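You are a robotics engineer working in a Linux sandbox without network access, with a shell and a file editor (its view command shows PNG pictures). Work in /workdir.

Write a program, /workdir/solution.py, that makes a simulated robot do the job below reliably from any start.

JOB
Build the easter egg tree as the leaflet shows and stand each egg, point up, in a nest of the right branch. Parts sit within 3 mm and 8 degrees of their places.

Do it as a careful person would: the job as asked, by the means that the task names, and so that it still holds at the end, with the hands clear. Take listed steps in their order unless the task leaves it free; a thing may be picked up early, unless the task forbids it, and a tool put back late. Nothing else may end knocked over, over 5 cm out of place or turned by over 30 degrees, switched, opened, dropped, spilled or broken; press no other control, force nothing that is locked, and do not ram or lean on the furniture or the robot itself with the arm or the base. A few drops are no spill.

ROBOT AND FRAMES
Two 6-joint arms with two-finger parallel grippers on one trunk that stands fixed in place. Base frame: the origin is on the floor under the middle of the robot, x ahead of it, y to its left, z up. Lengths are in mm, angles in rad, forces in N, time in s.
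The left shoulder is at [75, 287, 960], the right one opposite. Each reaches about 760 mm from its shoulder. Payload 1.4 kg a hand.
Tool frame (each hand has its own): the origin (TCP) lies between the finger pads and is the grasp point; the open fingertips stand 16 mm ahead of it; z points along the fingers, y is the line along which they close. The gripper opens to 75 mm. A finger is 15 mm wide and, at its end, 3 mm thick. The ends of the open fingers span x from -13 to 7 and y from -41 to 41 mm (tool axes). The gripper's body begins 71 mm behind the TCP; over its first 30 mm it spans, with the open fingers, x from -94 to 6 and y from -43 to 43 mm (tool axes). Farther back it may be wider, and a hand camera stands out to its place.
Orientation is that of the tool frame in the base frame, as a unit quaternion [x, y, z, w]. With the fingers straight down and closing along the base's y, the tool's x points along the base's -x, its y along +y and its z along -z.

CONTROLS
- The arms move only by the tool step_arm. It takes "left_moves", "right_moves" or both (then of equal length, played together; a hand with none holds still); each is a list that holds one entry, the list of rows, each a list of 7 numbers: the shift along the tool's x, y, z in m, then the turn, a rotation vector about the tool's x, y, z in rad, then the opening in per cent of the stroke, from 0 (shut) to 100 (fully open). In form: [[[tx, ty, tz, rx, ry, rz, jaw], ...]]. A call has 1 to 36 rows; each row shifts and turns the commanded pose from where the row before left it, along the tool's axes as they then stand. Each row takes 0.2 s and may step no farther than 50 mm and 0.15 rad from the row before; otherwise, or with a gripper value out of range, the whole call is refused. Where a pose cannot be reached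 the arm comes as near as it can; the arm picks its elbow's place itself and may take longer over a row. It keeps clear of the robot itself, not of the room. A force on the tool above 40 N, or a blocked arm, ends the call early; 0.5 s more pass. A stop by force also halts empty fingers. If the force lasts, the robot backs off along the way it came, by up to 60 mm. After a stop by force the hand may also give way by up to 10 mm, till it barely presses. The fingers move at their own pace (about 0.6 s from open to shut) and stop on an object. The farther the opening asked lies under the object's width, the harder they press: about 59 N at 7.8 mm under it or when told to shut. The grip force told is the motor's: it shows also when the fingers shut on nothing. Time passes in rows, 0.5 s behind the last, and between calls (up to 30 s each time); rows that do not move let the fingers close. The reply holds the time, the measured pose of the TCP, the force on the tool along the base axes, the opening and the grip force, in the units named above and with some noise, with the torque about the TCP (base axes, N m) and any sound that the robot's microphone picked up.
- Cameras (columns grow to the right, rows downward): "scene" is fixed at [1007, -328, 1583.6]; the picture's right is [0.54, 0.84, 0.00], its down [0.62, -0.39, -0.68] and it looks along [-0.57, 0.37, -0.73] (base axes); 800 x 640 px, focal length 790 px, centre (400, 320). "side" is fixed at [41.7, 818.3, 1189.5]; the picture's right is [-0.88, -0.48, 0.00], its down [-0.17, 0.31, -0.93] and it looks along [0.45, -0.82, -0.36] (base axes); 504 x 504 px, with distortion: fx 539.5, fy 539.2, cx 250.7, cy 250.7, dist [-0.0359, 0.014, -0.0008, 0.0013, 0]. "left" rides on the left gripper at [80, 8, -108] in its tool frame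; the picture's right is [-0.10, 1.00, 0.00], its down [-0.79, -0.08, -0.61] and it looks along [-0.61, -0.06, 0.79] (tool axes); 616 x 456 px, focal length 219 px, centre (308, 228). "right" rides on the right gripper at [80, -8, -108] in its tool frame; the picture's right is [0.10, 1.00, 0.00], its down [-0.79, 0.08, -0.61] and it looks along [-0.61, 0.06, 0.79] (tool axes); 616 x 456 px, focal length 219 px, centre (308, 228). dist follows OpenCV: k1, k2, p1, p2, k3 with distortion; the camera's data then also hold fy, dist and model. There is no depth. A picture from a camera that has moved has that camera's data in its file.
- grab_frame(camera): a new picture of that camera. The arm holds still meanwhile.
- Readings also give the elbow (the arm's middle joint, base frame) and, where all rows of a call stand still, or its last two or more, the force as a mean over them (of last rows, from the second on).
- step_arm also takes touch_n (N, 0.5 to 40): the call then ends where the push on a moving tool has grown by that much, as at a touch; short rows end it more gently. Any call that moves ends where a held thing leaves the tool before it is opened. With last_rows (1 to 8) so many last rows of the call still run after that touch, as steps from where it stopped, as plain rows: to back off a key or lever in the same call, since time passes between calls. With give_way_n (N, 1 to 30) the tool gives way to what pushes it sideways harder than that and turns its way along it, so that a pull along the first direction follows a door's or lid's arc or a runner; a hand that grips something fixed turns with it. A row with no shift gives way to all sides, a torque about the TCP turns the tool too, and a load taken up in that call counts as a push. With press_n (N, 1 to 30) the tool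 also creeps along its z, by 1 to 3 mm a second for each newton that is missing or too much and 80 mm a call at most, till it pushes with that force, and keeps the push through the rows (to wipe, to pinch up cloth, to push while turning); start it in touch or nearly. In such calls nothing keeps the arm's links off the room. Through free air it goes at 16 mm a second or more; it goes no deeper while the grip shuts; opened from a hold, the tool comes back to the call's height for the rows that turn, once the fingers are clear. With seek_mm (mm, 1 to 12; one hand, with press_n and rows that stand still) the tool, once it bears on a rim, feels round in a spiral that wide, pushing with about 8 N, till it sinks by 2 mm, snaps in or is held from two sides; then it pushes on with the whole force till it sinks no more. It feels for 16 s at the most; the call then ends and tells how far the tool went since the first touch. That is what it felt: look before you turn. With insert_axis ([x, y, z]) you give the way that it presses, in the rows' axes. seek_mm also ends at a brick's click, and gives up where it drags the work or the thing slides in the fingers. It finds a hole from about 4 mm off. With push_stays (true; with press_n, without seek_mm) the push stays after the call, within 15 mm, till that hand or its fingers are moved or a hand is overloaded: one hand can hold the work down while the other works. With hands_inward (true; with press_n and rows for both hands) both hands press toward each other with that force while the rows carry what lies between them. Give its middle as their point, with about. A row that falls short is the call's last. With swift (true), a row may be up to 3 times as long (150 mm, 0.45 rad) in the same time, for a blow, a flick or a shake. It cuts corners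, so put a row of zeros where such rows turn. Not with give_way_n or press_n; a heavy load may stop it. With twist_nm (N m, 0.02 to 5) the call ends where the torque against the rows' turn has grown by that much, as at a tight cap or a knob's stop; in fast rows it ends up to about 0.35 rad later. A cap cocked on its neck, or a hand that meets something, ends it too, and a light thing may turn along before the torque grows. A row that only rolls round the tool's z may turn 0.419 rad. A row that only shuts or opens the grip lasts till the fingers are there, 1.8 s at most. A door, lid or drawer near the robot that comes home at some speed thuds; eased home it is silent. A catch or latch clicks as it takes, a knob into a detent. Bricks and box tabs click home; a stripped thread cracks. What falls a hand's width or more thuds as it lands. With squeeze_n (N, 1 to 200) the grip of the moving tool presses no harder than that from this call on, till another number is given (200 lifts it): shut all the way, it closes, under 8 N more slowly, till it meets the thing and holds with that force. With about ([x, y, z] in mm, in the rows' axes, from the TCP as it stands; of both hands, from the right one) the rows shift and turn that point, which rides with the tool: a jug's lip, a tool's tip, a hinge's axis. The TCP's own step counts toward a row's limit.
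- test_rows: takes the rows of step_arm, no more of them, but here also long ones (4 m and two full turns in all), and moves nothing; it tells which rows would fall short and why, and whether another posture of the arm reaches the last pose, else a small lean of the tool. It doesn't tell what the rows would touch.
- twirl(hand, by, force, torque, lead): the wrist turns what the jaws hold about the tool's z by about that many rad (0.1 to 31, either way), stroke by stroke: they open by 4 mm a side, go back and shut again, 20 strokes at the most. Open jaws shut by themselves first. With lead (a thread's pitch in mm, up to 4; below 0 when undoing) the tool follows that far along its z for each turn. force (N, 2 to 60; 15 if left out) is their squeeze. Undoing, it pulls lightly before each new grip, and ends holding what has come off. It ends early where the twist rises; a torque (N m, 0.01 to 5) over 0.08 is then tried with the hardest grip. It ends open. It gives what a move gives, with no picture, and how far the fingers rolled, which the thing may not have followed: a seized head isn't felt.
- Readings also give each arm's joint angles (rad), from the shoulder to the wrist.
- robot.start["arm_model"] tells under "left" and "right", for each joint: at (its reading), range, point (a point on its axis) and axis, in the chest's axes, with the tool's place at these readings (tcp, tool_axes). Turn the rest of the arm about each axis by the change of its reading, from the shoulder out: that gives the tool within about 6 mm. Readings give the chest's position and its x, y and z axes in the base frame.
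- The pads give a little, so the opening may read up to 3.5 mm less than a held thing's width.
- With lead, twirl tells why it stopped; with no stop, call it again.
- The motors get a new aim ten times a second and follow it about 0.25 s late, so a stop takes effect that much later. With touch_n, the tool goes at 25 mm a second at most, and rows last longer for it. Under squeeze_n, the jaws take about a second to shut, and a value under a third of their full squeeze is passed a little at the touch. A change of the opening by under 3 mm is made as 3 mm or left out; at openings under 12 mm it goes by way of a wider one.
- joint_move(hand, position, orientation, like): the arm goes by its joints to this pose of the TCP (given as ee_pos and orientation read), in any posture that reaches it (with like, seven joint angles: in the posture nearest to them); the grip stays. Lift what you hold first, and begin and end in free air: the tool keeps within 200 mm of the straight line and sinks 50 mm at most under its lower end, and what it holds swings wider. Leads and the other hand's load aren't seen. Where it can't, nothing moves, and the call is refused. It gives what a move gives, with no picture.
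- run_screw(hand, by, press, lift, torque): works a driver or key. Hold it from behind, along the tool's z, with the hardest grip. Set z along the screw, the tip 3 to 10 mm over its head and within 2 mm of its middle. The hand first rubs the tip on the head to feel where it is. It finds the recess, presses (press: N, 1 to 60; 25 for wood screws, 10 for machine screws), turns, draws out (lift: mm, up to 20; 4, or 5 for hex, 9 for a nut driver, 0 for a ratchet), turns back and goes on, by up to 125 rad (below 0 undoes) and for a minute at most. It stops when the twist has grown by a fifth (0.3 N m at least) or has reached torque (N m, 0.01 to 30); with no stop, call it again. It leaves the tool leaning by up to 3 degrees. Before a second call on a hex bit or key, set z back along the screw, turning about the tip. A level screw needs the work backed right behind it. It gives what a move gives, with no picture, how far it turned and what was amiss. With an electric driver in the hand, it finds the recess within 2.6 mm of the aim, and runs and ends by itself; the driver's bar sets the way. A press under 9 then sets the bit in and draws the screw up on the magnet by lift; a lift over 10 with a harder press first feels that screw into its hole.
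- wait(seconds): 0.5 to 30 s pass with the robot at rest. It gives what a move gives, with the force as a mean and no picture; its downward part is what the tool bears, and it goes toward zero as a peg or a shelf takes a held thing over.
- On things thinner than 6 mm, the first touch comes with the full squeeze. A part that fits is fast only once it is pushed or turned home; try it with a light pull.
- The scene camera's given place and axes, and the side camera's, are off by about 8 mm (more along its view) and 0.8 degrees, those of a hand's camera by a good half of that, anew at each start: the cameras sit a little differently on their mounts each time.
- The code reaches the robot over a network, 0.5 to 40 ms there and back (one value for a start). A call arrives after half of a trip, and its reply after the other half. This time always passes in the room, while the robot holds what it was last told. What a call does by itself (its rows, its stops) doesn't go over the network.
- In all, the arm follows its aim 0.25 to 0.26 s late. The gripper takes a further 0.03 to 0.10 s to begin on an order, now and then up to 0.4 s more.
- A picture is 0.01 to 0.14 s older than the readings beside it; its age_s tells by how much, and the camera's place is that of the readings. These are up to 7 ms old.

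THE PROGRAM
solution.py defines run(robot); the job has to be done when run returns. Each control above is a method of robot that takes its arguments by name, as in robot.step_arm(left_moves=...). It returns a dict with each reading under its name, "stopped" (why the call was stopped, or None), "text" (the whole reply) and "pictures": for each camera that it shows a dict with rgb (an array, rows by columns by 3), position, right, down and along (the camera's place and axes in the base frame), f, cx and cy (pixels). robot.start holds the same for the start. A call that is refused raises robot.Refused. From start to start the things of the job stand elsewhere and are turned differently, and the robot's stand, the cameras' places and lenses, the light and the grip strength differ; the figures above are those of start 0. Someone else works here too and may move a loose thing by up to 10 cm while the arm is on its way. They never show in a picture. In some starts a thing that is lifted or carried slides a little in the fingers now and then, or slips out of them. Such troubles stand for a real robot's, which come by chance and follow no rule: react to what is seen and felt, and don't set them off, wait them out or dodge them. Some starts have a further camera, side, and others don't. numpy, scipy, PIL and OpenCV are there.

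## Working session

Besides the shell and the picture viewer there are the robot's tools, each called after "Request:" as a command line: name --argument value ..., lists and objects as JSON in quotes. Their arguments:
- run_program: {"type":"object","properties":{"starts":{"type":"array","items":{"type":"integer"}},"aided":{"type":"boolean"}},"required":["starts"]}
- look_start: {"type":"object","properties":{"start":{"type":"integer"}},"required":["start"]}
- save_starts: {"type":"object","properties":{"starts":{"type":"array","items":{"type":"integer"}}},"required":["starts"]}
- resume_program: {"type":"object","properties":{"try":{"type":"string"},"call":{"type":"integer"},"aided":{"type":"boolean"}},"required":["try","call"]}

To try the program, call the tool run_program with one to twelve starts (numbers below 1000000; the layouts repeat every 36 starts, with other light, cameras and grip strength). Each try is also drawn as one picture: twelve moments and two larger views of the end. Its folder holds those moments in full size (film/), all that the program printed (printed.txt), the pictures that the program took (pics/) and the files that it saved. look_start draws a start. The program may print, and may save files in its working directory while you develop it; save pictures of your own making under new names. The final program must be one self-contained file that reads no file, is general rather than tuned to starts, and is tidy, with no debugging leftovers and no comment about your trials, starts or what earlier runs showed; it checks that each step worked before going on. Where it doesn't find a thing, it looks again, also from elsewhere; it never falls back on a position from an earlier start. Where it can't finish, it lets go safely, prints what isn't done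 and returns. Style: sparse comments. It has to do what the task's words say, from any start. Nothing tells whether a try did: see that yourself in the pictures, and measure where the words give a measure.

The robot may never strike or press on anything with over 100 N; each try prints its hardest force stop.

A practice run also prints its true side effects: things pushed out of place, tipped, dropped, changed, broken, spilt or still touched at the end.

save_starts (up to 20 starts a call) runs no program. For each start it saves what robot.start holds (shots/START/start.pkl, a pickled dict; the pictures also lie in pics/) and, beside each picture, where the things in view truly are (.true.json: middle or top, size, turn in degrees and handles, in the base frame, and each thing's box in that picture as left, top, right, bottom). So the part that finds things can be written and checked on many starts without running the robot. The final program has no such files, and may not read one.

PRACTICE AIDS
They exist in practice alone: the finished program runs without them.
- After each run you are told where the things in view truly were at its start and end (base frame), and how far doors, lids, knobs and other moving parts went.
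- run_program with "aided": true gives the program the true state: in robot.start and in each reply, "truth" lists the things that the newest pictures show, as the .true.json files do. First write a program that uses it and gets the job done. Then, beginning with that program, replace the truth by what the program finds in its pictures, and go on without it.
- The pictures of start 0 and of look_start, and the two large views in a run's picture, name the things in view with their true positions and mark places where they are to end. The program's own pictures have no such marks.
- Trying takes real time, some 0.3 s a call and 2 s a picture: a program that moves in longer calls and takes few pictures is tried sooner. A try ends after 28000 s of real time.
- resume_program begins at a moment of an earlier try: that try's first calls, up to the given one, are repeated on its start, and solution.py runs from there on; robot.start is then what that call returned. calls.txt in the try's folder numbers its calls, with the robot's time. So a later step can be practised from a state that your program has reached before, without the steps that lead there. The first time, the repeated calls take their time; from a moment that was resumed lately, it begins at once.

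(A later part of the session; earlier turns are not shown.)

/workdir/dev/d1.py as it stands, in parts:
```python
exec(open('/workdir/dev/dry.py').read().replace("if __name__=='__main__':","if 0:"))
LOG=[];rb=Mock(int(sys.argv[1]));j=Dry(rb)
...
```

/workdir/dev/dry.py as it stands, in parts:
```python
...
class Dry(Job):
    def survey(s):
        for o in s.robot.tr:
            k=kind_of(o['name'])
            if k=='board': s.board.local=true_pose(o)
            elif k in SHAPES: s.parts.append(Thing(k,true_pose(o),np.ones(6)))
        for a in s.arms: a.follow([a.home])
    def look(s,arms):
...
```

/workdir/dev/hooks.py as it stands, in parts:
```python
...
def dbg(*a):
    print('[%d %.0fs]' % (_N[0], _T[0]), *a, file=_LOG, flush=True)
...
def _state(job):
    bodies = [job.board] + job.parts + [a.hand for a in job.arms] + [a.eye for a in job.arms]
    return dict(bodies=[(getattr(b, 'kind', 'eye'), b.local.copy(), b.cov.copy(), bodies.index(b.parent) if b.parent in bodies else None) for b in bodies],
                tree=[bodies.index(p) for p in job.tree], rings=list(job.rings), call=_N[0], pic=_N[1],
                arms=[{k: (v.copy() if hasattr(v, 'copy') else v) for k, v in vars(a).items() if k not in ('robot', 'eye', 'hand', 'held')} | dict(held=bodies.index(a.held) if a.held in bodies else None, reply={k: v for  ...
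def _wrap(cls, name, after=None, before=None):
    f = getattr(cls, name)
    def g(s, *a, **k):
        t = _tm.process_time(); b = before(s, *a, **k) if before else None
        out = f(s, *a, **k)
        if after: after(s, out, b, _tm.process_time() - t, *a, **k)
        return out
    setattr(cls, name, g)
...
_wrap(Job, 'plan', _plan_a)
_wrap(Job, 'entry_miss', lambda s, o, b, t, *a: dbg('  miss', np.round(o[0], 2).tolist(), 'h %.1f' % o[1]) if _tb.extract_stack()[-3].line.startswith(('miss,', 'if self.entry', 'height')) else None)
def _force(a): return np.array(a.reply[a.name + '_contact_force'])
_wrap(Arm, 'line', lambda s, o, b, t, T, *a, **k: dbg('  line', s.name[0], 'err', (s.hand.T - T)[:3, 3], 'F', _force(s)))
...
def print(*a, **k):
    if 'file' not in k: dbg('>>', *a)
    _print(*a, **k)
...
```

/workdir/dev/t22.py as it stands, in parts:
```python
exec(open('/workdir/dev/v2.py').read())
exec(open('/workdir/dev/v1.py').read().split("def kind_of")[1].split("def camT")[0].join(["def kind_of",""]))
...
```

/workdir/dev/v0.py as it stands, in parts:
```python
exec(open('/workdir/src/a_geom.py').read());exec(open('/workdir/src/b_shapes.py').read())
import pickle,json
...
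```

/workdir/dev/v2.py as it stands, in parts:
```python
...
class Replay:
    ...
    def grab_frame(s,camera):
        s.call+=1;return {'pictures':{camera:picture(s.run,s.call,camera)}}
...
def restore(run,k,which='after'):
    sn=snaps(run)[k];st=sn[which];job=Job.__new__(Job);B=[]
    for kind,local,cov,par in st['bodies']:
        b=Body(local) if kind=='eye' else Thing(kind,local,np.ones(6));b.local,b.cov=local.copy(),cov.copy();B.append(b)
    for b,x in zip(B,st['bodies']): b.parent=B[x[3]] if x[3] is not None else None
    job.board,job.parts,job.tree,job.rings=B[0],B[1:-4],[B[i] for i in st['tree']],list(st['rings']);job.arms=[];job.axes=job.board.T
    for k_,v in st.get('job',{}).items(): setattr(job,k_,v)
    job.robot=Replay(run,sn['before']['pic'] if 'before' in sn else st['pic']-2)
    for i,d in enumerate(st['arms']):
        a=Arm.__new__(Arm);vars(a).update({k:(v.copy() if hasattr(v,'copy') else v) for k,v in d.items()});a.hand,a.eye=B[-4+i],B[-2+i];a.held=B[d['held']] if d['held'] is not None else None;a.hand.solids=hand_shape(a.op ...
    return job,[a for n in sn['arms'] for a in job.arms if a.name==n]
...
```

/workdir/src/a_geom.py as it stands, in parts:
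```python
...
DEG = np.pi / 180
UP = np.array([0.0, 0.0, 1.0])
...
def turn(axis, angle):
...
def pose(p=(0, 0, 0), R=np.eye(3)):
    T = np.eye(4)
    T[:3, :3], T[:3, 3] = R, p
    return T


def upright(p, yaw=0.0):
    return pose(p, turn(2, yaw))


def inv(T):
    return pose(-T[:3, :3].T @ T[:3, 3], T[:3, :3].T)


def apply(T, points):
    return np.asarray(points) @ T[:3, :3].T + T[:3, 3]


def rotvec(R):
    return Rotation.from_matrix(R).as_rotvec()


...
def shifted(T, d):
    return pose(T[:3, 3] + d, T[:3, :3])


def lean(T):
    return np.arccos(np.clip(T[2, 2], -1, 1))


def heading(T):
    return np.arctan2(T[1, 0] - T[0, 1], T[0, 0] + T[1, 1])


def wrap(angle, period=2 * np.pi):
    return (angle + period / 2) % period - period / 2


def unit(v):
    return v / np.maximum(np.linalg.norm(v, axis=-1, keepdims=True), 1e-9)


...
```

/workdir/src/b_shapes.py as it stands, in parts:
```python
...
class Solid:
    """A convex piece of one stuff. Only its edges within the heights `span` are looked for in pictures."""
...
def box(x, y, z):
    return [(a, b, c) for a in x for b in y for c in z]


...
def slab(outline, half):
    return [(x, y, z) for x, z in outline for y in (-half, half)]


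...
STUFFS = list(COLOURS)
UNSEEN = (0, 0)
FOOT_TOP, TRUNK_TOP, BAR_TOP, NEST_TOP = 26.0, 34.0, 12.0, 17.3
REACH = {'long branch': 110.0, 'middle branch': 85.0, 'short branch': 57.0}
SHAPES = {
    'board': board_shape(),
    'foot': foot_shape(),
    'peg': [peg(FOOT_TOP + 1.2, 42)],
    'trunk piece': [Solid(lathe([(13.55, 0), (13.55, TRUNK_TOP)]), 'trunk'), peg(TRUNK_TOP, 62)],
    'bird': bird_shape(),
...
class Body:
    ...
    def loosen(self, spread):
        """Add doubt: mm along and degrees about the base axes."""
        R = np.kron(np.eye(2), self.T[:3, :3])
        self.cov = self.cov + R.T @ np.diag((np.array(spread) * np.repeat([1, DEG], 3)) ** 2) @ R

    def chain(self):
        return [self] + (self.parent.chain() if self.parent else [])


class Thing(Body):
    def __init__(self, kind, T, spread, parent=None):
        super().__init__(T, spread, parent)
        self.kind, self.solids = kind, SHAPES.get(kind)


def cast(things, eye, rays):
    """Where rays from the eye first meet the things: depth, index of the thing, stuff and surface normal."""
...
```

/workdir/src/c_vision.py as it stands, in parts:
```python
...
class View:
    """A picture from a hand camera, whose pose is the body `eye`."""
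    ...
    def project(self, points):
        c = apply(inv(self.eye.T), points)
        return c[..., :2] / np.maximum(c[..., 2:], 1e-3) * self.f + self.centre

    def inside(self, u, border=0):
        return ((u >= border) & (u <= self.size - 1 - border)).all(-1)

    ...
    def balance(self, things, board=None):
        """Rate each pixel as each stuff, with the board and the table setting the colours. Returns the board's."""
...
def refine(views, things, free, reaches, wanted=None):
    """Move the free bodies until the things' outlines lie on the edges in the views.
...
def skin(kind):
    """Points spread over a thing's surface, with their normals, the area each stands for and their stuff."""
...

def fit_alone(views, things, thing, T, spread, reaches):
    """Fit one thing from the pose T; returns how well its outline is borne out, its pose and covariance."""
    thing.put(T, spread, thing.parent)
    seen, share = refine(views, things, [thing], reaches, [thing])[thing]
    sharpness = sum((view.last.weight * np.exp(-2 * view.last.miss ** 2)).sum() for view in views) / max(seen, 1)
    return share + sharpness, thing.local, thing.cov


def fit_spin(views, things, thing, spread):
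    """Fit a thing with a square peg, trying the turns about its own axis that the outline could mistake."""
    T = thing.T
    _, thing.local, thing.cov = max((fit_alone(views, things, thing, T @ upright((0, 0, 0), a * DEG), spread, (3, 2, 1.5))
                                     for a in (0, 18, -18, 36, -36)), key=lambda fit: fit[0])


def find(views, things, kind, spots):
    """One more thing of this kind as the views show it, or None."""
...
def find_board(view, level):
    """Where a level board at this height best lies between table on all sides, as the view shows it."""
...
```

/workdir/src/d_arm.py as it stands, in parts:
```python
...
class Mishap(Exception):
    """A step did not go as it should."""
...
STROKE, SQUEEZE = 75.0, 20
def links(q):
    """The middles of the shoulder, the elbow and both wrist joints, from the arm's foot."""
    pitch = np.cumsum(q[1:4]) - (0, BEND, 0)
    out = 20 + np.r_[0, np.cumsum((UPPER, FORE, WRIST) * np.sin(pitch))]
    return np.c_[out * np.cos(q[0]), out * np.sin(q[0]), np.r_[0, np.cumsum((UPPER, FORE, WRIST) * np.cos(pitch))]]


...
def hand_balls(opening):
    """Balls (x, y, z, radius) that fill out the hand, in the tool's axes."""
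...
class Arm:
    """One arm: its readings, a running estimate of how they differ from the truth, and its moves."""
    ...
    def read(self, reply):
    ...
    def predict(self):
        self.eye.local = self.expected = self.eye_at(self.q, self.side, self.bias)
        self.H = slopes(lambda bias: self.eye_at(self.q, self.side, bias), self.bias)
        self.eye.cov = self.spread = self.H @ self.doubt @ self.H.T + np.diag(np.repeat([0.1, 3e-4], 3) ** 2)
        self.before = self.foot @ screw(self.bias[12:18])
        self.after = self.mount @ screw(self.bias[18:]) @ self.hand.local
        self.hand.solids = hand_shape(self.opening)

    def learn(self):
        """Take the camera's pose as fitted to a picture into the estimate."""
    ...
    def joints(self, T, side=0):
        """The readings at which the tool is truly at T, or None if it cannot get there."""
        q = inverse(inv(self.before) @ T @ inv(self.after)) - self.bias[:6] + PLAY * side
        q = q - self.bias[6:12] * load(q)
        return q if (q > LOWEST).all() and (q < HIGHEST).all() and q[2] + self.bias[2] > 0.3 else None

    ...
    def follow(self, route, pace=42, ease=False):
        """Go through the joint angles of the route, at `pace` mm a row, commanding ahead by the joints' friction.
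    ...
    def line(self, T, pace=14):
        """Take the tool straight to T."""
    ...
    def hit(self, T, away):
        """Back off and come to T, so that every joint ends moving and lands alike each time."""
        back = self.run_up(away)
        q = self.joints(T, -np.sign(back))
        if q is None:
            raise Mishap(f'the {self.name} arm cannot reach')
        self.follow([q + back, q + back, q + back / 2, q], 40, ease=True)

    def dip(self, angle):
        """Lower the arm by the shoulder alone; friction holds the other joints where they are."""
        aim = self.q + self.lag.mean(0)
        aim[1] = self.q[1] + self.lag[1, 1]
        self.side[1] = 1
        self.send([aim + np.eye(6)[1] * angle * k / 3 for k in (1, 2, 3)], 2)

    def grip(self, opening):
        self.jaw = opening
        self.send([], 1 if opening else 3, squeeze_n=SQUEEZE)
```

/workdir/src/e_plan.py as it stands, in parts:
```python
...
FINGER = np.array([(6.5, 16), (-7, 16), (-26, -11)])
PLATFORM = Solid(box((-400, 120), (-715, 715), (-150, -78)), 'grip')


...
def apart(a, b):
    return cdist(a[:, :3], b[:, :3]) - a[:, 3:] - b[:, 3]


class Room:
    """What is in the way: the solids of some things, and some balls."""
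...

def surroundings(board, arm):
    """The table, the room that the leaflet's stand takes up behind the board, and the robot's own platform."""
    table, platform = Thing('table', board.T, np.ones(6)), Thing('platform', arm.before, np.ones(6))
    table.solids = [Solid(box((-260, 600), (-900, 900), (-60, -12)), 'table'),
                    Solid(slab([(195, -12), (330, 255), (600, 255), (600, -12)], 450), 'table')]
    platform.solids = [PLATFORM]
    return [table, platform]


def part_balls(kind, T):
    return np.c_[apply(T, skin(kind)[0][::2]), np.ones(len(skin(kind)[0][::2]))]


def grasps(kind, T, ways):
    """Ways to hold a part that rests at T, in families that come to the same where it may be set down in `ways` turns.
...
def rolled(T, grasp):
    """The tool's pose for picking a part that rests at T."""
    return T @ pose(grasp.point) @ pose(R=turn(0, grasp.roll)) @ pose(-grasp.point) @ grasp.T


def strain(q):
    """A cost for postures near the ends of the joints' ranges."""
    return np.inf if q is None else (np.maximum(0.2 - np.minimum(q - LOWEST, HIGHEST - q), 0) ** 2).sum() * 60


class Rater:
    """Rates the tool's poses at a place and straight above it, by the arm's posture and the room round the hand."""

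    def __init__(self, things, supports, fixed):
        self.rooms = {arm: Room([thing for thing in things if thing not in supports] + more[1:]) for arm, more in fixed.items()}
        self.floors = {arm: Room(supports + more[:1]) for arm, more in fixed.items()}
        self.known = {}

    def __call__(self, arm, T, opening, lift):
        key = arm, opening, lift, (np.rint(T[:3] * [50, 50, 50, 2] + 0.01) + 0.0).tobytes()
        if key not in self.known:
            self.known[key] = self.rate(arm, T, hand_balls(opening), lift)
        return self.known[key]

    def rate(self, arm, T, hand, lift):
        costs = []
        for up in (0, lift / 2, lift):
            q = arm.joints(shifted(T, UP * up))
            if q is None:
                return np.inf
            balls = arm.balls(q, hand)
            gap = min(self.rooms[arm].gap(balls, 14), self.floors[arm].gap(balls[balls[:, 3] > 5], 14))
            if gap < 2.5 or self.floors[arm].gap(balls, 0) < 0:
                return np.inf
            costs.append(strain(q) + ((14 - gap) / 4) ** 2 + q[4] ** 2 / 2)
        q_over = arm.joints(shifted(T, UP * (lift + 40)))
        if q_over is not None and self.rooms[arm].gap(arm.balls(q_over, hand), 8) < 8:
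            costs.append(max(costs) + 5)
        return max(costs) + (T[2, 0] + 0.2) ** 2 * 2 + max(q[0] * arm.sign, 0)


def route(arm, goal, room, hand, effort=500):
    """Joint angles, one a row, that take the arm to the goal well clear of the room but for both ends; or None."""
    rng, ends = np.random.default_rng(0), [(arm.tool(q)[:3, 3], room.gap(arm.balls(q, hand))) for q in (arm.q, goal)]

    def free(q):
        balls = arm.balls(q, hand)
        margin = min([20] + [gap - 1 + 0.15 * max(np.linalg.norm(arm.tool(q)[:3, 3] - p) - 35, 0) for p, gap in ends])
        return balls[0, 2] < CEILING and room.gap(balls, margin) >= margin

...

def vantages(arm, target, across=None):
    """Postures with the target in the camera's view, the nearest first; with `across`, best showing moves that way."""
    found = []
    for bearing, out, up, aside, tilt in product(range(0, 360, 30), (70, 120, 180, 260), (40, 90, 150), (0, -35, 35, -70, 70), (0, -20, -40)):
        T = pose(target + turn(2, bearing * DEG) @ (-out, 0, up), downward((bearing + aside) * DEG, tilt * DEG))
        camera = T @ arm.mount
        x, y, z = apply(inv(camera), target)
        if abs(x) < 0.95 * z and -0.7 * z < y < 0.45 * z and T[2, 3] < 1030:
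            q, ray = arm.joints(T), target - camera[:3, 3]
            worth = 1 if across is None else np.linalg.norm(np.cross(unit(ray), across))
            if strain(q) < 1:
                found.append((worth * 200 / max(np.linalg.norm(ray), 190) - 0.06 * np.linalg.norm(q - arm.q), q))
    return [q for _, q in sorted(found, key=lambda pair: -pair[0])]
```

```bash
cd /workdir && cat > src/f_job.py <<'EOF'


# ---------------------------------------------------------------- the job

BOARD_LEVEL, NEST_FLOOR = 752.0, 4.0
STACK = ['trunk piece', 'long branch', 'trunk piece', 'middle branch', 'trunk piece', 'short branch', 'bird']
EGGS = {'red egg': 'long branch', 'blue egg': 'middle branch', 'yellow egg': 'short branch'}
PARTS = ['foot', *REACH, *EGGS, *EGGS, 'trunk piece', 'trunk piece', 'trunk piece', 'bird']
SYMMETRY = {'trunk piece': 4, 'bird': 1, **dict.fromkeys(REACH, 2)}
PEGS = {'peg': (FOOT_TOP, 42.0), 'trunk piece': (TRUNK_TOP, 62.0)}
HOVER, SLACK = 30, 10


def opening_for(grasp):
    return min(grasp.width + 18, STROKE)


def middle(part):
    return apply(part.T, skin(part.kind)[0].mean(0))


class Site:
    """Where a part is to sit: a pose on a base, which the part enters from `depth` above, in any of `ways` turns."""

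    def __init__(self, base, local, depth, ways, supports):
        self.base, self.local, self.depth, self.ways, self.supports = base, local, depth, ways, supports
        self.lift = depth + (9 if base.kind in REACH else 22)

    def at(self, way=0, up=0):
        return self.base.T @ self.local @ upright(UP * up, way * 2 * np.pi / self.ways)


class Job:
    def __init__(self, robot):
        self.robot, self.arms = robot, [Arm(robot, 'left'), Arm(robot, 'right')]
        self.board = Thing('board', upright((450, 0, BOARD_LEVEL)), np.ones(6))
        self.table, self.leaflet, self.platform, self.layer = surroundings(self.board)
        self.parts, self.tree, self.rings, self.views, self.searching = [], [], [], [], True

    @property
    def things(self):
        return [self.board, self.platform] + self.parts + [arm.hand for arm in self.arms]

    def other(self, arm):
        return self.arms[arm is self.arms[0]]

    def holder(self):
        return next((arm for arm in self.arms if arm.held), None)

    def loose(self, kind):
        return [part for part in self.parts if part.kind == kind and part not in self.tree]

    # Looking

    def snap(self, arms):
        self.views = [View(self.robot.grab_frame(camera=arm.name)['pictures'][arm.name], arm.eye) for arm in arms]
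        return self.views

    def look(self, arms):
        """Fit the cameras, the hands and the parts to new pictures. Returns how well each thing is borne out."""
        still = [self.board] + [part for part in self.parts if not any(part is arm.held for arm in self.arms)]
        for arm, view in zip(arms, self.snap(arms)):
            arm.tone = view.balance(self.things, arm.tone)
            for reaches in ((12, 6), (30, 20, 12, 6)):
                refine([view], self.things, [arm.eye], reaches, still)
                if np.mean((view.last.weight > 0.05) & (abs(view.last.miss) < 1.5)) > 0.45:
                    break
                arm.predict()
            arm.eye.cov, arm.eye.rest = arm.spread, arm.expected
        for part in self.parts:
            part.loosen((0.2, 0.2, 0.03, 0.03, 0.03, 0.3 * (part.kind not in EGGS)))
        wanted = self.parts + [arm.hand for arm in arms]
        seen = refine(self.views, self.things, [arm.eye for arm in arms] + wanted, (7, 4, 2.5, 1.5), [self.board] + wanted)
        for arm in arms:
            arm.learn()
        return seen

    def spots(self, near=None, within=150):
        """Points on the board and on the table round it where a part may rest."""
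        cells = np.mgrid[-220:171:4, -540:541:4].reshape(2, -1).T
        spots = apply(self.board.T, np.c_[cells, np.where((abs(cells) < (150, 370)).all(1), 0, -12)])
        return spots if near is None else spots[np.linalg.norm(spots[:, :2] - near[:2], axis=1) < within]

    def missing(self):
        return list((Counter(PARTS) - Counter(part.kind for part in self.parts)).elements())

    def search(self, arms, spots):
        """Seek the missing parts in the newest pictures."""
        for kind in self.missing():
            part = find(self.views, self.things, kind, spots)
            if part:
                self.parts.append(part)
                if kind == 'foot':
                    self.tree = [part, Thing('peg', upright(part.T[:3, 3], heading(self.board.T)), (1, 1, 0.3, 0.1, 0.1, 5), part)]
                    self.parts.append(self.tree[1])
                refine(self.views, self.things, [arm.eye for arm in arms] + self.parts, (5, 3, 1.5))

    def survey(self):
        for arm in self.arms:
            arm.follow([arm.home])
        told = np.array([arm.eye.T[:3, 3] for arm in self.arms])
        for arm, view in zip(self.arms, self.snap(self.arms)):
            T, arm.tone = find_board(view, BOARD_LEVEL)
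            if arm is self.arms[0]:
                self.board.local = T
            arm.eye.local = self.board.T @ inv(T) @ arm.eye.T
            arm.eye.loosen((15, 15, 0, 0, 0, 2))
            view.balance(self.things, arm.tone)
            refine([view], self.things, [arm.eye], (30, 20, 12, 6, 3, 2), [self.board])
            arm.tone = view.balance(self.things, arm.tone)
            refine([view], self.things, [arm.hand], (16, 10, 5, 2), [arm.hand])
        # Lay the scene where both cameras are nearest to their readings.
        seen = np.array([arm.eye.T[:3, 3] for arm in self.arms])
        yaw = np.angle(complex(*(told[0] - told[1])[:2]) / complex(*(seen[0] - seen[1])[:2]))
        shift = upright(told.mean(0) * (1, 1, 0), yaw) @ pose(-seen.mean(0) * (1, 1, 0))
        for body in [self.board] + [arm.eye for arm in self.arms]:
            body.local = shift @ body.local
        self.search(self.arms, self.spots())
        for arm in self.arms:
            arm.learn()

    def examine(self, target, worth=None):
        """Look at a place from near by, with the arm on its side if it can. Returns the arms that looked."""
        for arm in sorted(self.arms, key=lambda arm: np.linalg.norm(arm.foot[:3, 3] - target)):
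            if not arm.held and self.watch(arm, target, worth):
                self.look([arm])
                return [arm]
        return []

    def check_bird(self):
        """The bird is easily mistaken: it counts as found once a look at its side has shown its wing."""
        for bird in self.loose('bird'):
            if not bird.checked:
                side, place = bird.T[:3, 1], middle(bird)
                arms = self.examine(place, lambda ray: abs(ray @ side))
                if arms:
                    self.parts.remove(bird)
                    self.search(arms, self.spots(place, 70))
                for bird in self.loose('bird'):
                    bird.checked = shows_wing(self.views, bird)

    def seek(self, kinds):
        """Look from one place after another, keeping above all loose parts, until those of these kinds are known."""
        self.searching = True
        places = [(-70, -270), (-70, -100), (0, -400), (0, 225), (0, 0), (80, -250), (-150, -130), (0, 400)]
        for x, y in places * 2:
            self.check_bird()
            self.parts = [part for part in self.parts if part.kind != 'bird' or part.checked]
            if not set(kinds) & set(self.missing()):
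                break
            arms = self.examine(apply(self.board.T, (x, y, 20)))
            if arms:
                self.search(arms, self.spots())
        self.searching = False

    # Moving

    def load(self, arm):
        hand = hand_balls(max(arm.opening, arm.jaw))
        return np.r_[hand, part_balls(arm.held.kind, inv(arm.hand.T) @ arm.held.T)] if arm.held else hand

    def obstacles(self, but):
        return [self.board, self.table, self.leaflet, self.platform] + [part for part in self.parts if part is not but]

    def room(self, arm, more=np.zeros((0, 4))):
        other = self.other(arm)
        balls = np.r_[other.balls(other.q, self.load(other)), more] + (0, 0, 0, 12)
        return Room(self.obstacles(arm.held) + [self.layer] * self.searching, balls)

    def travel(self, arm, goal):
        """Go to a posture by a free way, with the other arm parked if it bars it."""
        if goal is None:
            raise Mishap(f'the {arm.name} arm cannot reach')
        other, hand = self.other(arm), self.load(arm)
        barred = apart(self.room(arm).balls, arm.balls(goal, hand)).min() < 15
        way = None if barred else route(arm, goal, self.room(arm), hand, 200)
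        if way is None and abs(other.q - other.park).max() > 0.1:
            aside = route(other, other.park, self.room(other), self.load(other), 1500)
            if aside:
                other.follow(aside)
        way = way or route(arm, goal, self.room(arm), hand, 1500)
        if way is None:
            raise Mishap(f'no free way for the {arm.name} arm')
        arm.follow(way)

    def watch(self, arm, target, worth=None, keep_off=np.zeros((0, 4))):
        """Bring the arm's camera to a place with a clear view of the target."""
        room, hand, tries = self.room(arm, keep_off), self.load(arm), 0
        points = target + np.array(box((-12, 12), (-12, 12), (-10, 14)))
        for q in vantages(arm, target, worth):
            if room.gap(arm.balls(q, hand)) < 22:
                continue
            fingers = Thing('hand', arm.tool(q), np.ones(6))
            fingers.solids, eye = arm.hand.solids, (fingers.T @ arm.mount)[:3, 3]
            depth = cast(self.parts + [self.platform, self.other(arm).hand, fingers], eye, unit(points - eye))[0]
            if (depth < np.linalg.norm(points - eye, axis=1) - 45).sum() > 1:
                continue
            way, tries = route(arm, q, self.room(arm), hand, 150), tries + 1
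            if way:
                arm.follow(way)
            if way or tries == 4:
                return bool(way)
        return False

    # Choosing holds

    def best_move(self, kind, start, site, picking, placing):
        """The easiest hold that takes a part from the pose `start` to the site, and its pose there."""
        best, goals = SimpleNamespace(cost=np.inf), [site.at(way) for way in range(site.ways)]
        for arm, family in product(self.arms, grasps(kind, start, site.ways)):
            tools = [goal @ family[0].T for goal in goals]
            costs = [placing(arm, tool, family[0].width + SLACK, site.lift) for tool in tools]
            for grasp in family if min(costs) < best.cost else ():
                cost = min(costs) + picking(arm, rolled(start, grasp), opening_for(grasp), HOVER) + (grasp.roll / 0.15) ** 2
                if cost < best.cost:
                    best = SimpleNamespace(cost=cost, arm=arm, grasp=grasp, site=site, end=tools[np.argmin(costs)] @ inv(grasp.T))
        return best

    def nests(self, kind):
        """The empty nests for eggs of this kind, the farthest first."""
        branch = next(part for part in self.tree if part.kind == EGGS[kind])
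        sites = [Site(branch, pose((side * REACH[branch.kind], 0, NEST_FLOOR)), NEST_TOP - NEST_FLOOR, 72, [branch]) for side in (-1, 1)]
        taken = [part.T[:3, 3] for part in self.parts if part.kind == kind and part.parent is branch]
        sites = [site for site in sites if not any(np.linalg.norm(site.at()[:3, 3] - p) < 20 for p in taken)]
        return sorted(sites, key=lambda site: -site.at()[0, 3])

    def stands(self, part, lying, near):
        """Free places to put a part down and take a new hold, the nearest first."""
        rest, yaws = np.eye(4), (0, 90) if part.kind in REACH else (0, 90, 180, 270) if part.kind == 'bird' else (0,)
        if lying:
            rest, yaws = upright((0, 0, 0), -np.arctan2(part.T[1, 2], part.T[0, 2])) @ pose(R=part.T[:3, :3]), range(0, 360, 45)
            points = apply(rest, skin(part.kind)[0])
            rest = shifted(rest, -np.r_[points.mean(0)[:2], points[:, 2].min()])
        in_ring = part.kind in EGGS and not lying
        places = self.rings if in_ring else [(x, y, 0) for x in (-100, -30, 40, 105) for y in range(-330, 331, 55)]
        room, found = Room([thing for thing in self.parts if thing is not part]), []
        for p, yaw in product(sorted(places, key=lambda p: np.linalg.norm(apply(self.board.T, p) - near)), yaws):
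            local = upright(p, yaw * DEG) @ rest
            on_board = part_balls(part.kind, local)[:, :3]
            ringed = not in_ring and self.rings and cdist(self.rings, on_board).min() < 35
            if (abs(on_board[:, :2]) < (140, 360)).all() and not ringed and room.gap(part_balls(part.kind, self.board.T @ local)) > 14:
                ways = 1 if lying or part.kind == 'bird' else 2 if part.kind in REACH else 24
                found.append(Site(self.board, local, 8 * in_ring, ways, []))
        return found

    def rater(self, part, supports):
        return Rater(self.obstacles(part), [self.board, self.table, *supports])

    def plan(self, part, site):
        """The next move of a part toward its site: straight there, or to where a better hold can be taken."""
        @cache
        def rater(*supports):
            return self.rater(part, supports)

        def move(start, supports, goal):
            return self.best_move(part.kind, start, goal, rater(*supports), rater(*goal.supports))

        under, halfway = part.chain()[1:], (part.T[:3, 3] + site.base.T[:3, 3]) / 2
        best, stands = move(part.T, under, site), self.stands(part, False, halfway)
        nests = [nest for nest in self.nests(part.kind) if not np.allclose(nest.local, site.local)] if part.kind in EGGS else []
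        for stand in nests + stands[:12]:
            if best.cost < 7:
                return best
            first = move(part.T, under, stand)
            if first.cost + 3 < best.cost:
                first.cost += 3 + move(first.end, stand.supports, site).cost
                best = min(best, first, key=lambda option: option.cost)
        for stand in self.stands(part, True, halfway)[:48] if lean(part.T) > 0.8 else ():
            if best.cost < 18:
                break
            first = move(part.T, under, stand)
            if first.cost + 10 < best.cost:
                first.cost += 10 + min(move(first.end, [], goal).cost for goal in stands[:12:3])
                best = min(best, first, key=lambda option: option.cost)
        return best

    # Handling

    def pick(self, part, move):
        arm, grasp, start = move.arm, move.grasp, part.T
        planned, lying, arm.jaw = rolled(start, grasp), lean(start) > 0.8, opening_for(grasp)
        self.travel(arm, arm.joints(shifted(planned, UP * HOVER)))
        part.loosen((3, 3, 0, 0, 0, 0 if part.kind in EGGS and not lying else 5))
        if self.look([arm])[part][1] < (0.3 if part.kind == 'bird' else 0.45):
            self.parts.remove(part)
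            self.search([arm], self.spots(start[:3, 3]))
            raise Mishap(f'the {part.kind} is not where it was')
        if part.kind == 'trunk piece':
            fit_spin(self.views, self.things, part, (1, 1, 0.3, 10, 10, 10) if lying else (1, 1, 0.1, 0.3, 0.3, 10))
            if abs(heading(inv(start) @ part.T)) > 12 * DEG and not part.checked:
                part.checked = True
                raise Mishap('the peg is turned otherwise than it seemed')
        options = [other for family in grasps(part.kind, part.T, move.site.ways) for other in family if other.roll == grasp.roll]
        grasp = min(options, key=lambda other: np.linalg.norm(rolled(part.T, other)[:3, :3] - planned[:3, :3]))
        arm.line(rolled(part.T, grasp))
        for _ in range(4):
            self.look([arm])
            off = rolled(part.T, grasp)[:3, 3] - arm.hand.T[:3, 3]
            if abs(off @ arm.hand.T[:3, 1]) < 1.5 and abs(off[2]) < 1.8 and np.linalg.norm(off) < 3:
                break
            arm.hit(rolled(part.T, grasp), UP * 8)
        arm.grip(0)
        if not grasp.width - 5 < arm.opening < grasp.width + 4:
            arm.grip(opening_for(grasp))
            raise Mishap(f'no hold on the {part.kind}')
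        if part.kind in EGGS and not lying and not part.parent:
            self.rings.append(apply(inv(self.board.T), start[:3, 3]) * (1, 1, 0))
        # The pads square the part up and bring it to the middle between them.
        tool, point = arm.hand.T, apply(part.T, grasp.point)
        squared = part.T @ pose(grasp.point, turn(0, grasp.roll)) @ pose(-grasp.point)
        part.put(shifted(squared, -tool[:3, 1] * apply(inv(tool), point)[1]), (1, 1, 2 if grasp.roll else 0.4, 2, 2, 3))
        self.look([arm])
        part.put(part.T, (0.3, 0.3, 0.3, 1, 1, 1), arm.eye)
        arm.held = part
        arm.line(shifted(arm.hand.T, UP * HOVER))

    def tool_for(self, arm, T):
        return T @ inv(arm.held.T) @ arm.hand.T

    def track(self, arms, slip):
        """Look, allowing for the held part having slid by about `slip` mm, and try wider if it does not fit."""
        arm, part = arms[0], arms[0].held
        part.loosen(np.array([1, 1, 1.5, 1.7, 1.7, 1.7]) * slip)
        rest = part.local
        if self.look(arms)[part][1] < (0.35 if part.kind == 'bird' else 0.55):
            tool, fits = arm.hand.T, []
            for drop, angle in product((0, 6, 14), (0, -12, 12, -28, 28)):
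                T = shifted(tool @ pose(R=turn(1, angle * DEG)) @ inv(tool) @ arm.eye.T @ rest, -UP * drop)
                fits.append(fit_alone(self.views, self.things, part, T, (3, 3, 4, 6, 6, 6), (8, 4, 2, 1.5)))
            _, part.local, part.cov = max(fits, key=lambda fit: fit[0])

    def entry_miss(self, arm, tip):
        """How far beside the tip the shoulder alone would bring the held part's socket; its height; the shoulder's way."""
        mouth = arm.held.T[:3, 3]
        arc = np.cross(arm.before[:3, :3] @ turn(2, arm.q[0])[:, 1], mouth - apply(arm.foot, links(arm.q)[0]))
        height = mouth[2] - tip[2, 3]
        return abs((mouth - arc * height / arc[2] - tip[:3, 3]) @ tip[:3, :2]).max(), height, arc / arc[2], -arc[2]

    def enter(self, arms, site, way):
        """Line the held part's socket up with the peg and lower it over the tip, trying round about if it stands on it."""
        arm = arms[0]
        for offset in [(0, 0), (0, 0), (0.8, 0.8), (-0.8, -0.8), (0.8, -0.8), (-0.8, 0.8)]:
            def tip():
                return site.at(way, site.depth) @ pose((*offset, 0))

            for attempt in range(14):
                arm.hit(self.tool_for(arm, shifted(tip(), 3 * self.entry_miss(arm, tip())[2])), UP * 9)
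                if self.entry_miss(arm, tip())[0] < 0.6 + 0.04 * attempt or attempt % 5 == 4:
                    self.track(arms, 0.1)
                    if self.entry_miss(arm, tip())[0] < 0.45 + 0.03 * attempt:
                        break
            _, height, _, lever = self.entry_miss(arm, tip())
            arm.dip((height + 5) / lever)
            for _ in range(2):
                if self.entry_miss(arm, tip())[1] < -2.5:
                    return
                arm.line(self.tool_for(arm, shifted(tip(), -7 * UP)), 5)
            if self.entry_miss(arm, tip())[1] < -2.5:
                return
            arm.line(self.tool_for(arm, shifted(tip(), 10 * UP)))
            self.track(arms, 0.7)
        raise Mishap(f'the {arm.held.kind} does not go on to the peg')

    def easiest_way(self, arm, site):
        rate = self.rater(arm.held, site.supports)
        return min((rate(arm, self.tool_for(arm, site.at(way)), round(arm.opening + SLACK), site.lift, -3), way) for way in range(site.ways))

    def put(self, arm, site):
        """Seat the held part in the site and let go. Returns whether it sits there."""
        part, other, arms = arm.held, self.other(arm), [arm]
        cost, way = self.easiest_way(arm, site)
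        if not np.isfinite(cost):
            raise Mishap(f'the {part.kind} is held awkwardly')
        tool = self.tool_for(arm, site.at(way))
        self.travel(arm, arm.joints(shifted(tool, UP * site.lift)))
        if site.base is not self.board:
            target = site.at(way, site.depth)[:3, 3]
            across = unit((target - arm.eye.T[:3, 3]) * (1, 1, 0))
            if self.watch(other, target, lambda ray: np.linalg.norm(np.cross(ray, across)), arm.balls(arm.joints(tool), self.load(arm))):
                arms.append(other)
        self.track(arms, 1.5)
        if site.base.kind in PEGS:
            arm.line(self.tool_for(arm, site.at(way, site.depth + 10)))
            self.track(arms, 0.3)
            self.enter(arms, site, way)
        elif site.depth:
            arm.line(self.tool_for(arm, site.at(way, site.depth)))
            self.track(arms, 0.3)
            for _ in range(4):
                arm.hit(self.tool_for(arm, site.at(way, 5)), UP * 8)
                if np.linalg.norm((part.T - site.at(way))[:2, 3]) < 1.2:
                    break
        for extra in (0.5, 0, -1.5):
            arm.line(self.tool_for(arm, site.at(way, extra)), 8)
            self.track(arms, 0.7)
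            if (part.T - site.at(way))[2, 3] < 2:
                break
        arm.grip(arm.opening + SLACK)
        arm.held, goal = None, site.at(way)
        part.put(pose(np.r_[part.T[:2, 3], goal[2, 3]], goal[:3, :3]), (1, 1, 1.5, 2, 2, 3), None if site.base is self.board else site.base)
        arm.line(shifted(arm.hand.T, UP * site.lift))
        count, share = self.look(arms)[part]
        off = inv(site.at(way)) @ part.T
        print(part.kind, 'placed', np.round(off[:3, 3], 1), np.round(rotvec(off[:3, :3]) / DEG, 1), count, round(share, 2))
        return True

    def fill(self, kind, site):
        for _ in range(10):
            try:
                arm, goal = self.holder(), site
                if not arm:
                    self.seek([kind])
                    if not self.loose(kind):
                        raise Mishap(f'the {kind} is not to be found')
                    move, part = min(((self.plan(part, site), part) for part in self.loose(kind)), key=lambda pair: pair[0].cost)
                    if not np.isfinite(move.cost):
                        raise Mishap(f'no hold takes the {kind} to its place')
                    self.pick(part, move)
                    arm, goal = move.arm, move.site
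                part = arm.held
                if self.put(arm, goal) and goal is site:
                    self.tree.append(part)
                    return
            except Mishap as trouble:
                print(trouble)
                arm = self.holder()
                if arm and arm.opening < 8:
                    self.parts.remove(arm.held)
                    arm.held = None
        raise Mishap(f'the {kind} is not in its place')

    def next_site(self, kind):
        owner = [part for part in self.tree if part.kind in PEGS][-1]
        seat = PEGS[owner.kind][0] + BAR_TOP * (self.tree[-1] is not owner)
        square = heading(inv(owner.T) @ self.board.T)
        yaw = square - wrap(square, np.pi / 2) + np.clip(wrap(square, np.pi / 2), -2 * DEG, 2 * DEG)
        yaw += np.pi / 2 * (kind in ('long branch', 'short branch'))
        return Site(owner, upright(UP * seat, yaw), PEGS[owner.kind][1] - seat, SYMMETRY[kind], self.tree[-2:])

    def build(self):
        self.survey()
        self.seek(PARTS)
        for kind in STACK:
            self.fill(kind, self.next_site(kind))
        for kind in EGGS:
            for _ in range(2):
                self.fill(kind, self.nests(kind)[0])
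        for arm in self.arms:
            self.travel(arm, arm.home)


def run(robot):
    try:
        Job(robot).build()
    except Mishap as trouble:
        print('Not done:', trouble)
EOF
python3 - <<'EOF'
p='/workdir/src/e_plan.py';s=open(p).read()
a=s.index("def surroundings(");b=s.index("def part_balls(")
s=s[:a]+'''def surroundings(board):
    """The table, the leaflet's stand behind the board, the robot's own platform and the layer that loose parts lie in."""
    def fixture(points, parent):
        thing = Thing('fixture', np.eye(4), np.ones(6))
        thing.parent, thing.solids = parent, [Solid(points, 'grip', UNSEEN)]
        return thing

    return (fixture(box((-260, 600), (-900, 900), (-60, -12)), board),
            fixture(slab([(195, -12), (330, 255), (600, 255), (600, -12)], 450), board),
            fixture(box((-300, 188), (-418, 418), (808, 884)), None),
            fixture(box((-230, 200), (-550, 550), (0, 58)), board))


'''+s[b:]
s=s.replace("PLATFORM = Solid(box((-400, 120), (-715, 715), (-150, -78)), 'grip')\n","")
a=s.index("class Rater:");b=s.index("def route(")
s=s[:a]+'''class Rater:
    """Rates the tool's poses at a place and straight above it, by the arm's posture and the room round the hand."""

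    def __init__(self, things, supports):
        self.room, self.floor, self.known = Room([thing for thing in things if thing not in supports]), Room(supports), {}

    def __call__(self, arm, T, opening, lift, least=0):
        key = arm, opening, lift, (np.rint(T[:3] * [50, 50, 50, 2] + 0.01) + 0.0).tobytes()
        if key not in self.known:
            self.known[key] = self.rate(arm, T, hand_balls(opening), lift, least)
        return self.known[key]

    def rate(self, arm, T, hand, lift, least):
        postures, cost = [arm.joints(shifted(T, UP * up)) for up in (0, lift)], 0
        if postures[0] is None or postures[1] is None:
            return np.inf
        for q in (*postures, np.mean(postures, 0)):
            balls = arm.balls(q, hand)
            gap = min(self.room.gap(balls, 14), self.floor.gap(balls[balls[:, 3] > 5], 14))
            if gap < least + 3 or self.floor.gap(balls, 0) < least:
                return np.inf
            cost = max(cost, strain(q) + ((14 - gap) / 4) ** 2 + q[4] ** 2 / 2)
        over = arm.joints(shifted(T, UP * (lift + 40)))
        roofed = over is not None and self.room.gap(arm.balls(over, hand), 8) < 8
        return cost + 5 * roofed + (T[2, 0] + 0.2) ** 2 * 2 + max(q[0] * arm.sign, 0)


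'''+s[b:]
s=s.replace("def vantages(arm, target, across=None):","def vantages(arm, target, worth):").replace("the nearest first; with `across`, best showing moves that way.","the best first: near, and with a line of sight of high worth.")
s=s.replace('''            worth = 1 if across is None else np.linalg.norm(np.cross(unit(ray), across))
            if strain(q) < 1:
                found.append((worth * 200 /''','''            if strain(q) < 1:
                found.append(((worth(unit(ray)) if worth else 1) * 200 /''')
s=s.replace("effort=500","effort")
open(p,'w').write(s)
p='/workdir/src/a_geom.py';s=open(p).read()
s="from collections import Counter\n"+s
open(p,'w').write(s)
p='/workdir/src/b_shapes.py';s=open(p).read()
s=s.replace("self.kind, self.solids = kind, SHAPES.get(kind)","self.kind, self.solids, self.checked = kind, SHAPES.get(kind), False")
open(p,'w').write(s)
p='/workdir/src/c_vision.py';s=open(p).read()
s=s.replace('''def fit_alone(''','''def shows_wing(views, bird):
    for view in views:
        side = np.sign(apply(inv(bird.T), view.eye.T[:3, 3])[1])
        u = view.project(apply(bird.T, [(x, 7.4 * side, z) for x, z in ((-8, 35), (-3, 33), (2, 33), (-3, 30))]))
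        red, pale = (view.at(view.odds[STUFFS.index(stuff)], u) for stuff in ('red', 'bird'))
        if view.inside(u).all() and (red > pale).sum() >= 3:
            return True
    return False


def fit_alone(''')
open(p,'w').write(s)
p='/workdir/dev/hooks.py';s=open(p).read()
a=s.index("_wrap(Job, 'entry_miss'");b=s.index("def _force")
s=s[:a]+"_wrap(Job, 'entry_miss', lambda s, o, b, t, arm, tip: dbg('  miss %.2f h %.1f' % o[:2], np.round((arm.held.T[:3, 3] - o[2] * o[1] - tip[:3, 3])[:2], 2).tolist()) if _tb.extract_stack()[-3].line.startswith(('if self.entry',)) else None)\n"+s[b:]
s=s.replace("tree=[bodies.index(p) for p in job.tree],","tree=[bodies.index(p) for p in job.tree], checked=[getattr(b, 'checked', 0) for b in bodies],")
open(p,'w').write(s)
p='/workdir/dev/v2.py';s=open(p).read()
s=s.replace("job.axes=job.board.T","job.table,job.leaflet,job.platform,job.layer=surroundings(job.board);job.searching=False\n    for b,c in zip(B,st.get('checked',[])): b.checked=c")
open(p,'w').write(s)
p='/workdir/dev/dry.py';s=open(p).read()
s=s.replace("        for a in s.arms: a.follow([a.home])","        f=s.loose('foot')[0];s.tree=[f,Thing('peg',upright(f.T[:3,3]),np.ones(6),f)];s.parts.append(s.tree[1]);s.loose('bird')[0].checked=True\n        for a in s.arms: a.follow([a.home])")
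open(p,'w').write(s)
EOF
./build.sh; export OMP_NUM_THREADS=1; (V=1 timeout 550 python3 dev/dry.py 0 > /tmp/a 2>&1) & V=1 timeout 550 python3 dev/dry.py 4; wait; cat /tmp/a
```

```text
1411 dev/clean.py
4: picks 9 sim 287s pics 111 cpu 55s | trunk l c2 t-30 r0 | long l c7* t0 r11 | long l c1 t-30 r0 | trunk l c5 t-75 r0 | middle l c1 t-30 r0 | trunk r c12 t-90 r0 | short l c4 t30 r0 | bird r c2 t-50 r0 | red r c2 t-40 r0 | !no hold takes the red egg to its place | !no hold takes the red egg to its place | !no hold takes the red egg to its place | !no hold takes the red egg to its place | !no hold takes the red egg to its place | !no hold takes the red egg to its place | !no hold takes the red egg to its place | !no hold takes the red egg to its place | !no hold takes the red egg to its place | !no hold takes the red egg to its place | FAIL the red egg is not in its place
0: picks 14 sim 437s pics 165 cpu 48s | trunk r c1 t-20 r0 | long l c1 t-10 r0 | trunk r c1 t-20 r0 | middle l c1 t-10 r0 | trunk l c1 t-10 r0 | short l c1 t-20 r0 | bird r c6* t-20 r0 | bird r c2 t-30 r0 | red l c4 t-35 r0 | red r c1 t0 r0 | watch True 351 | blue l c6 t-55 r0 | blue r c1 t-20 r0 | yellow l c3 t-50 r0 | yellow r c1 t-25 r0
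```

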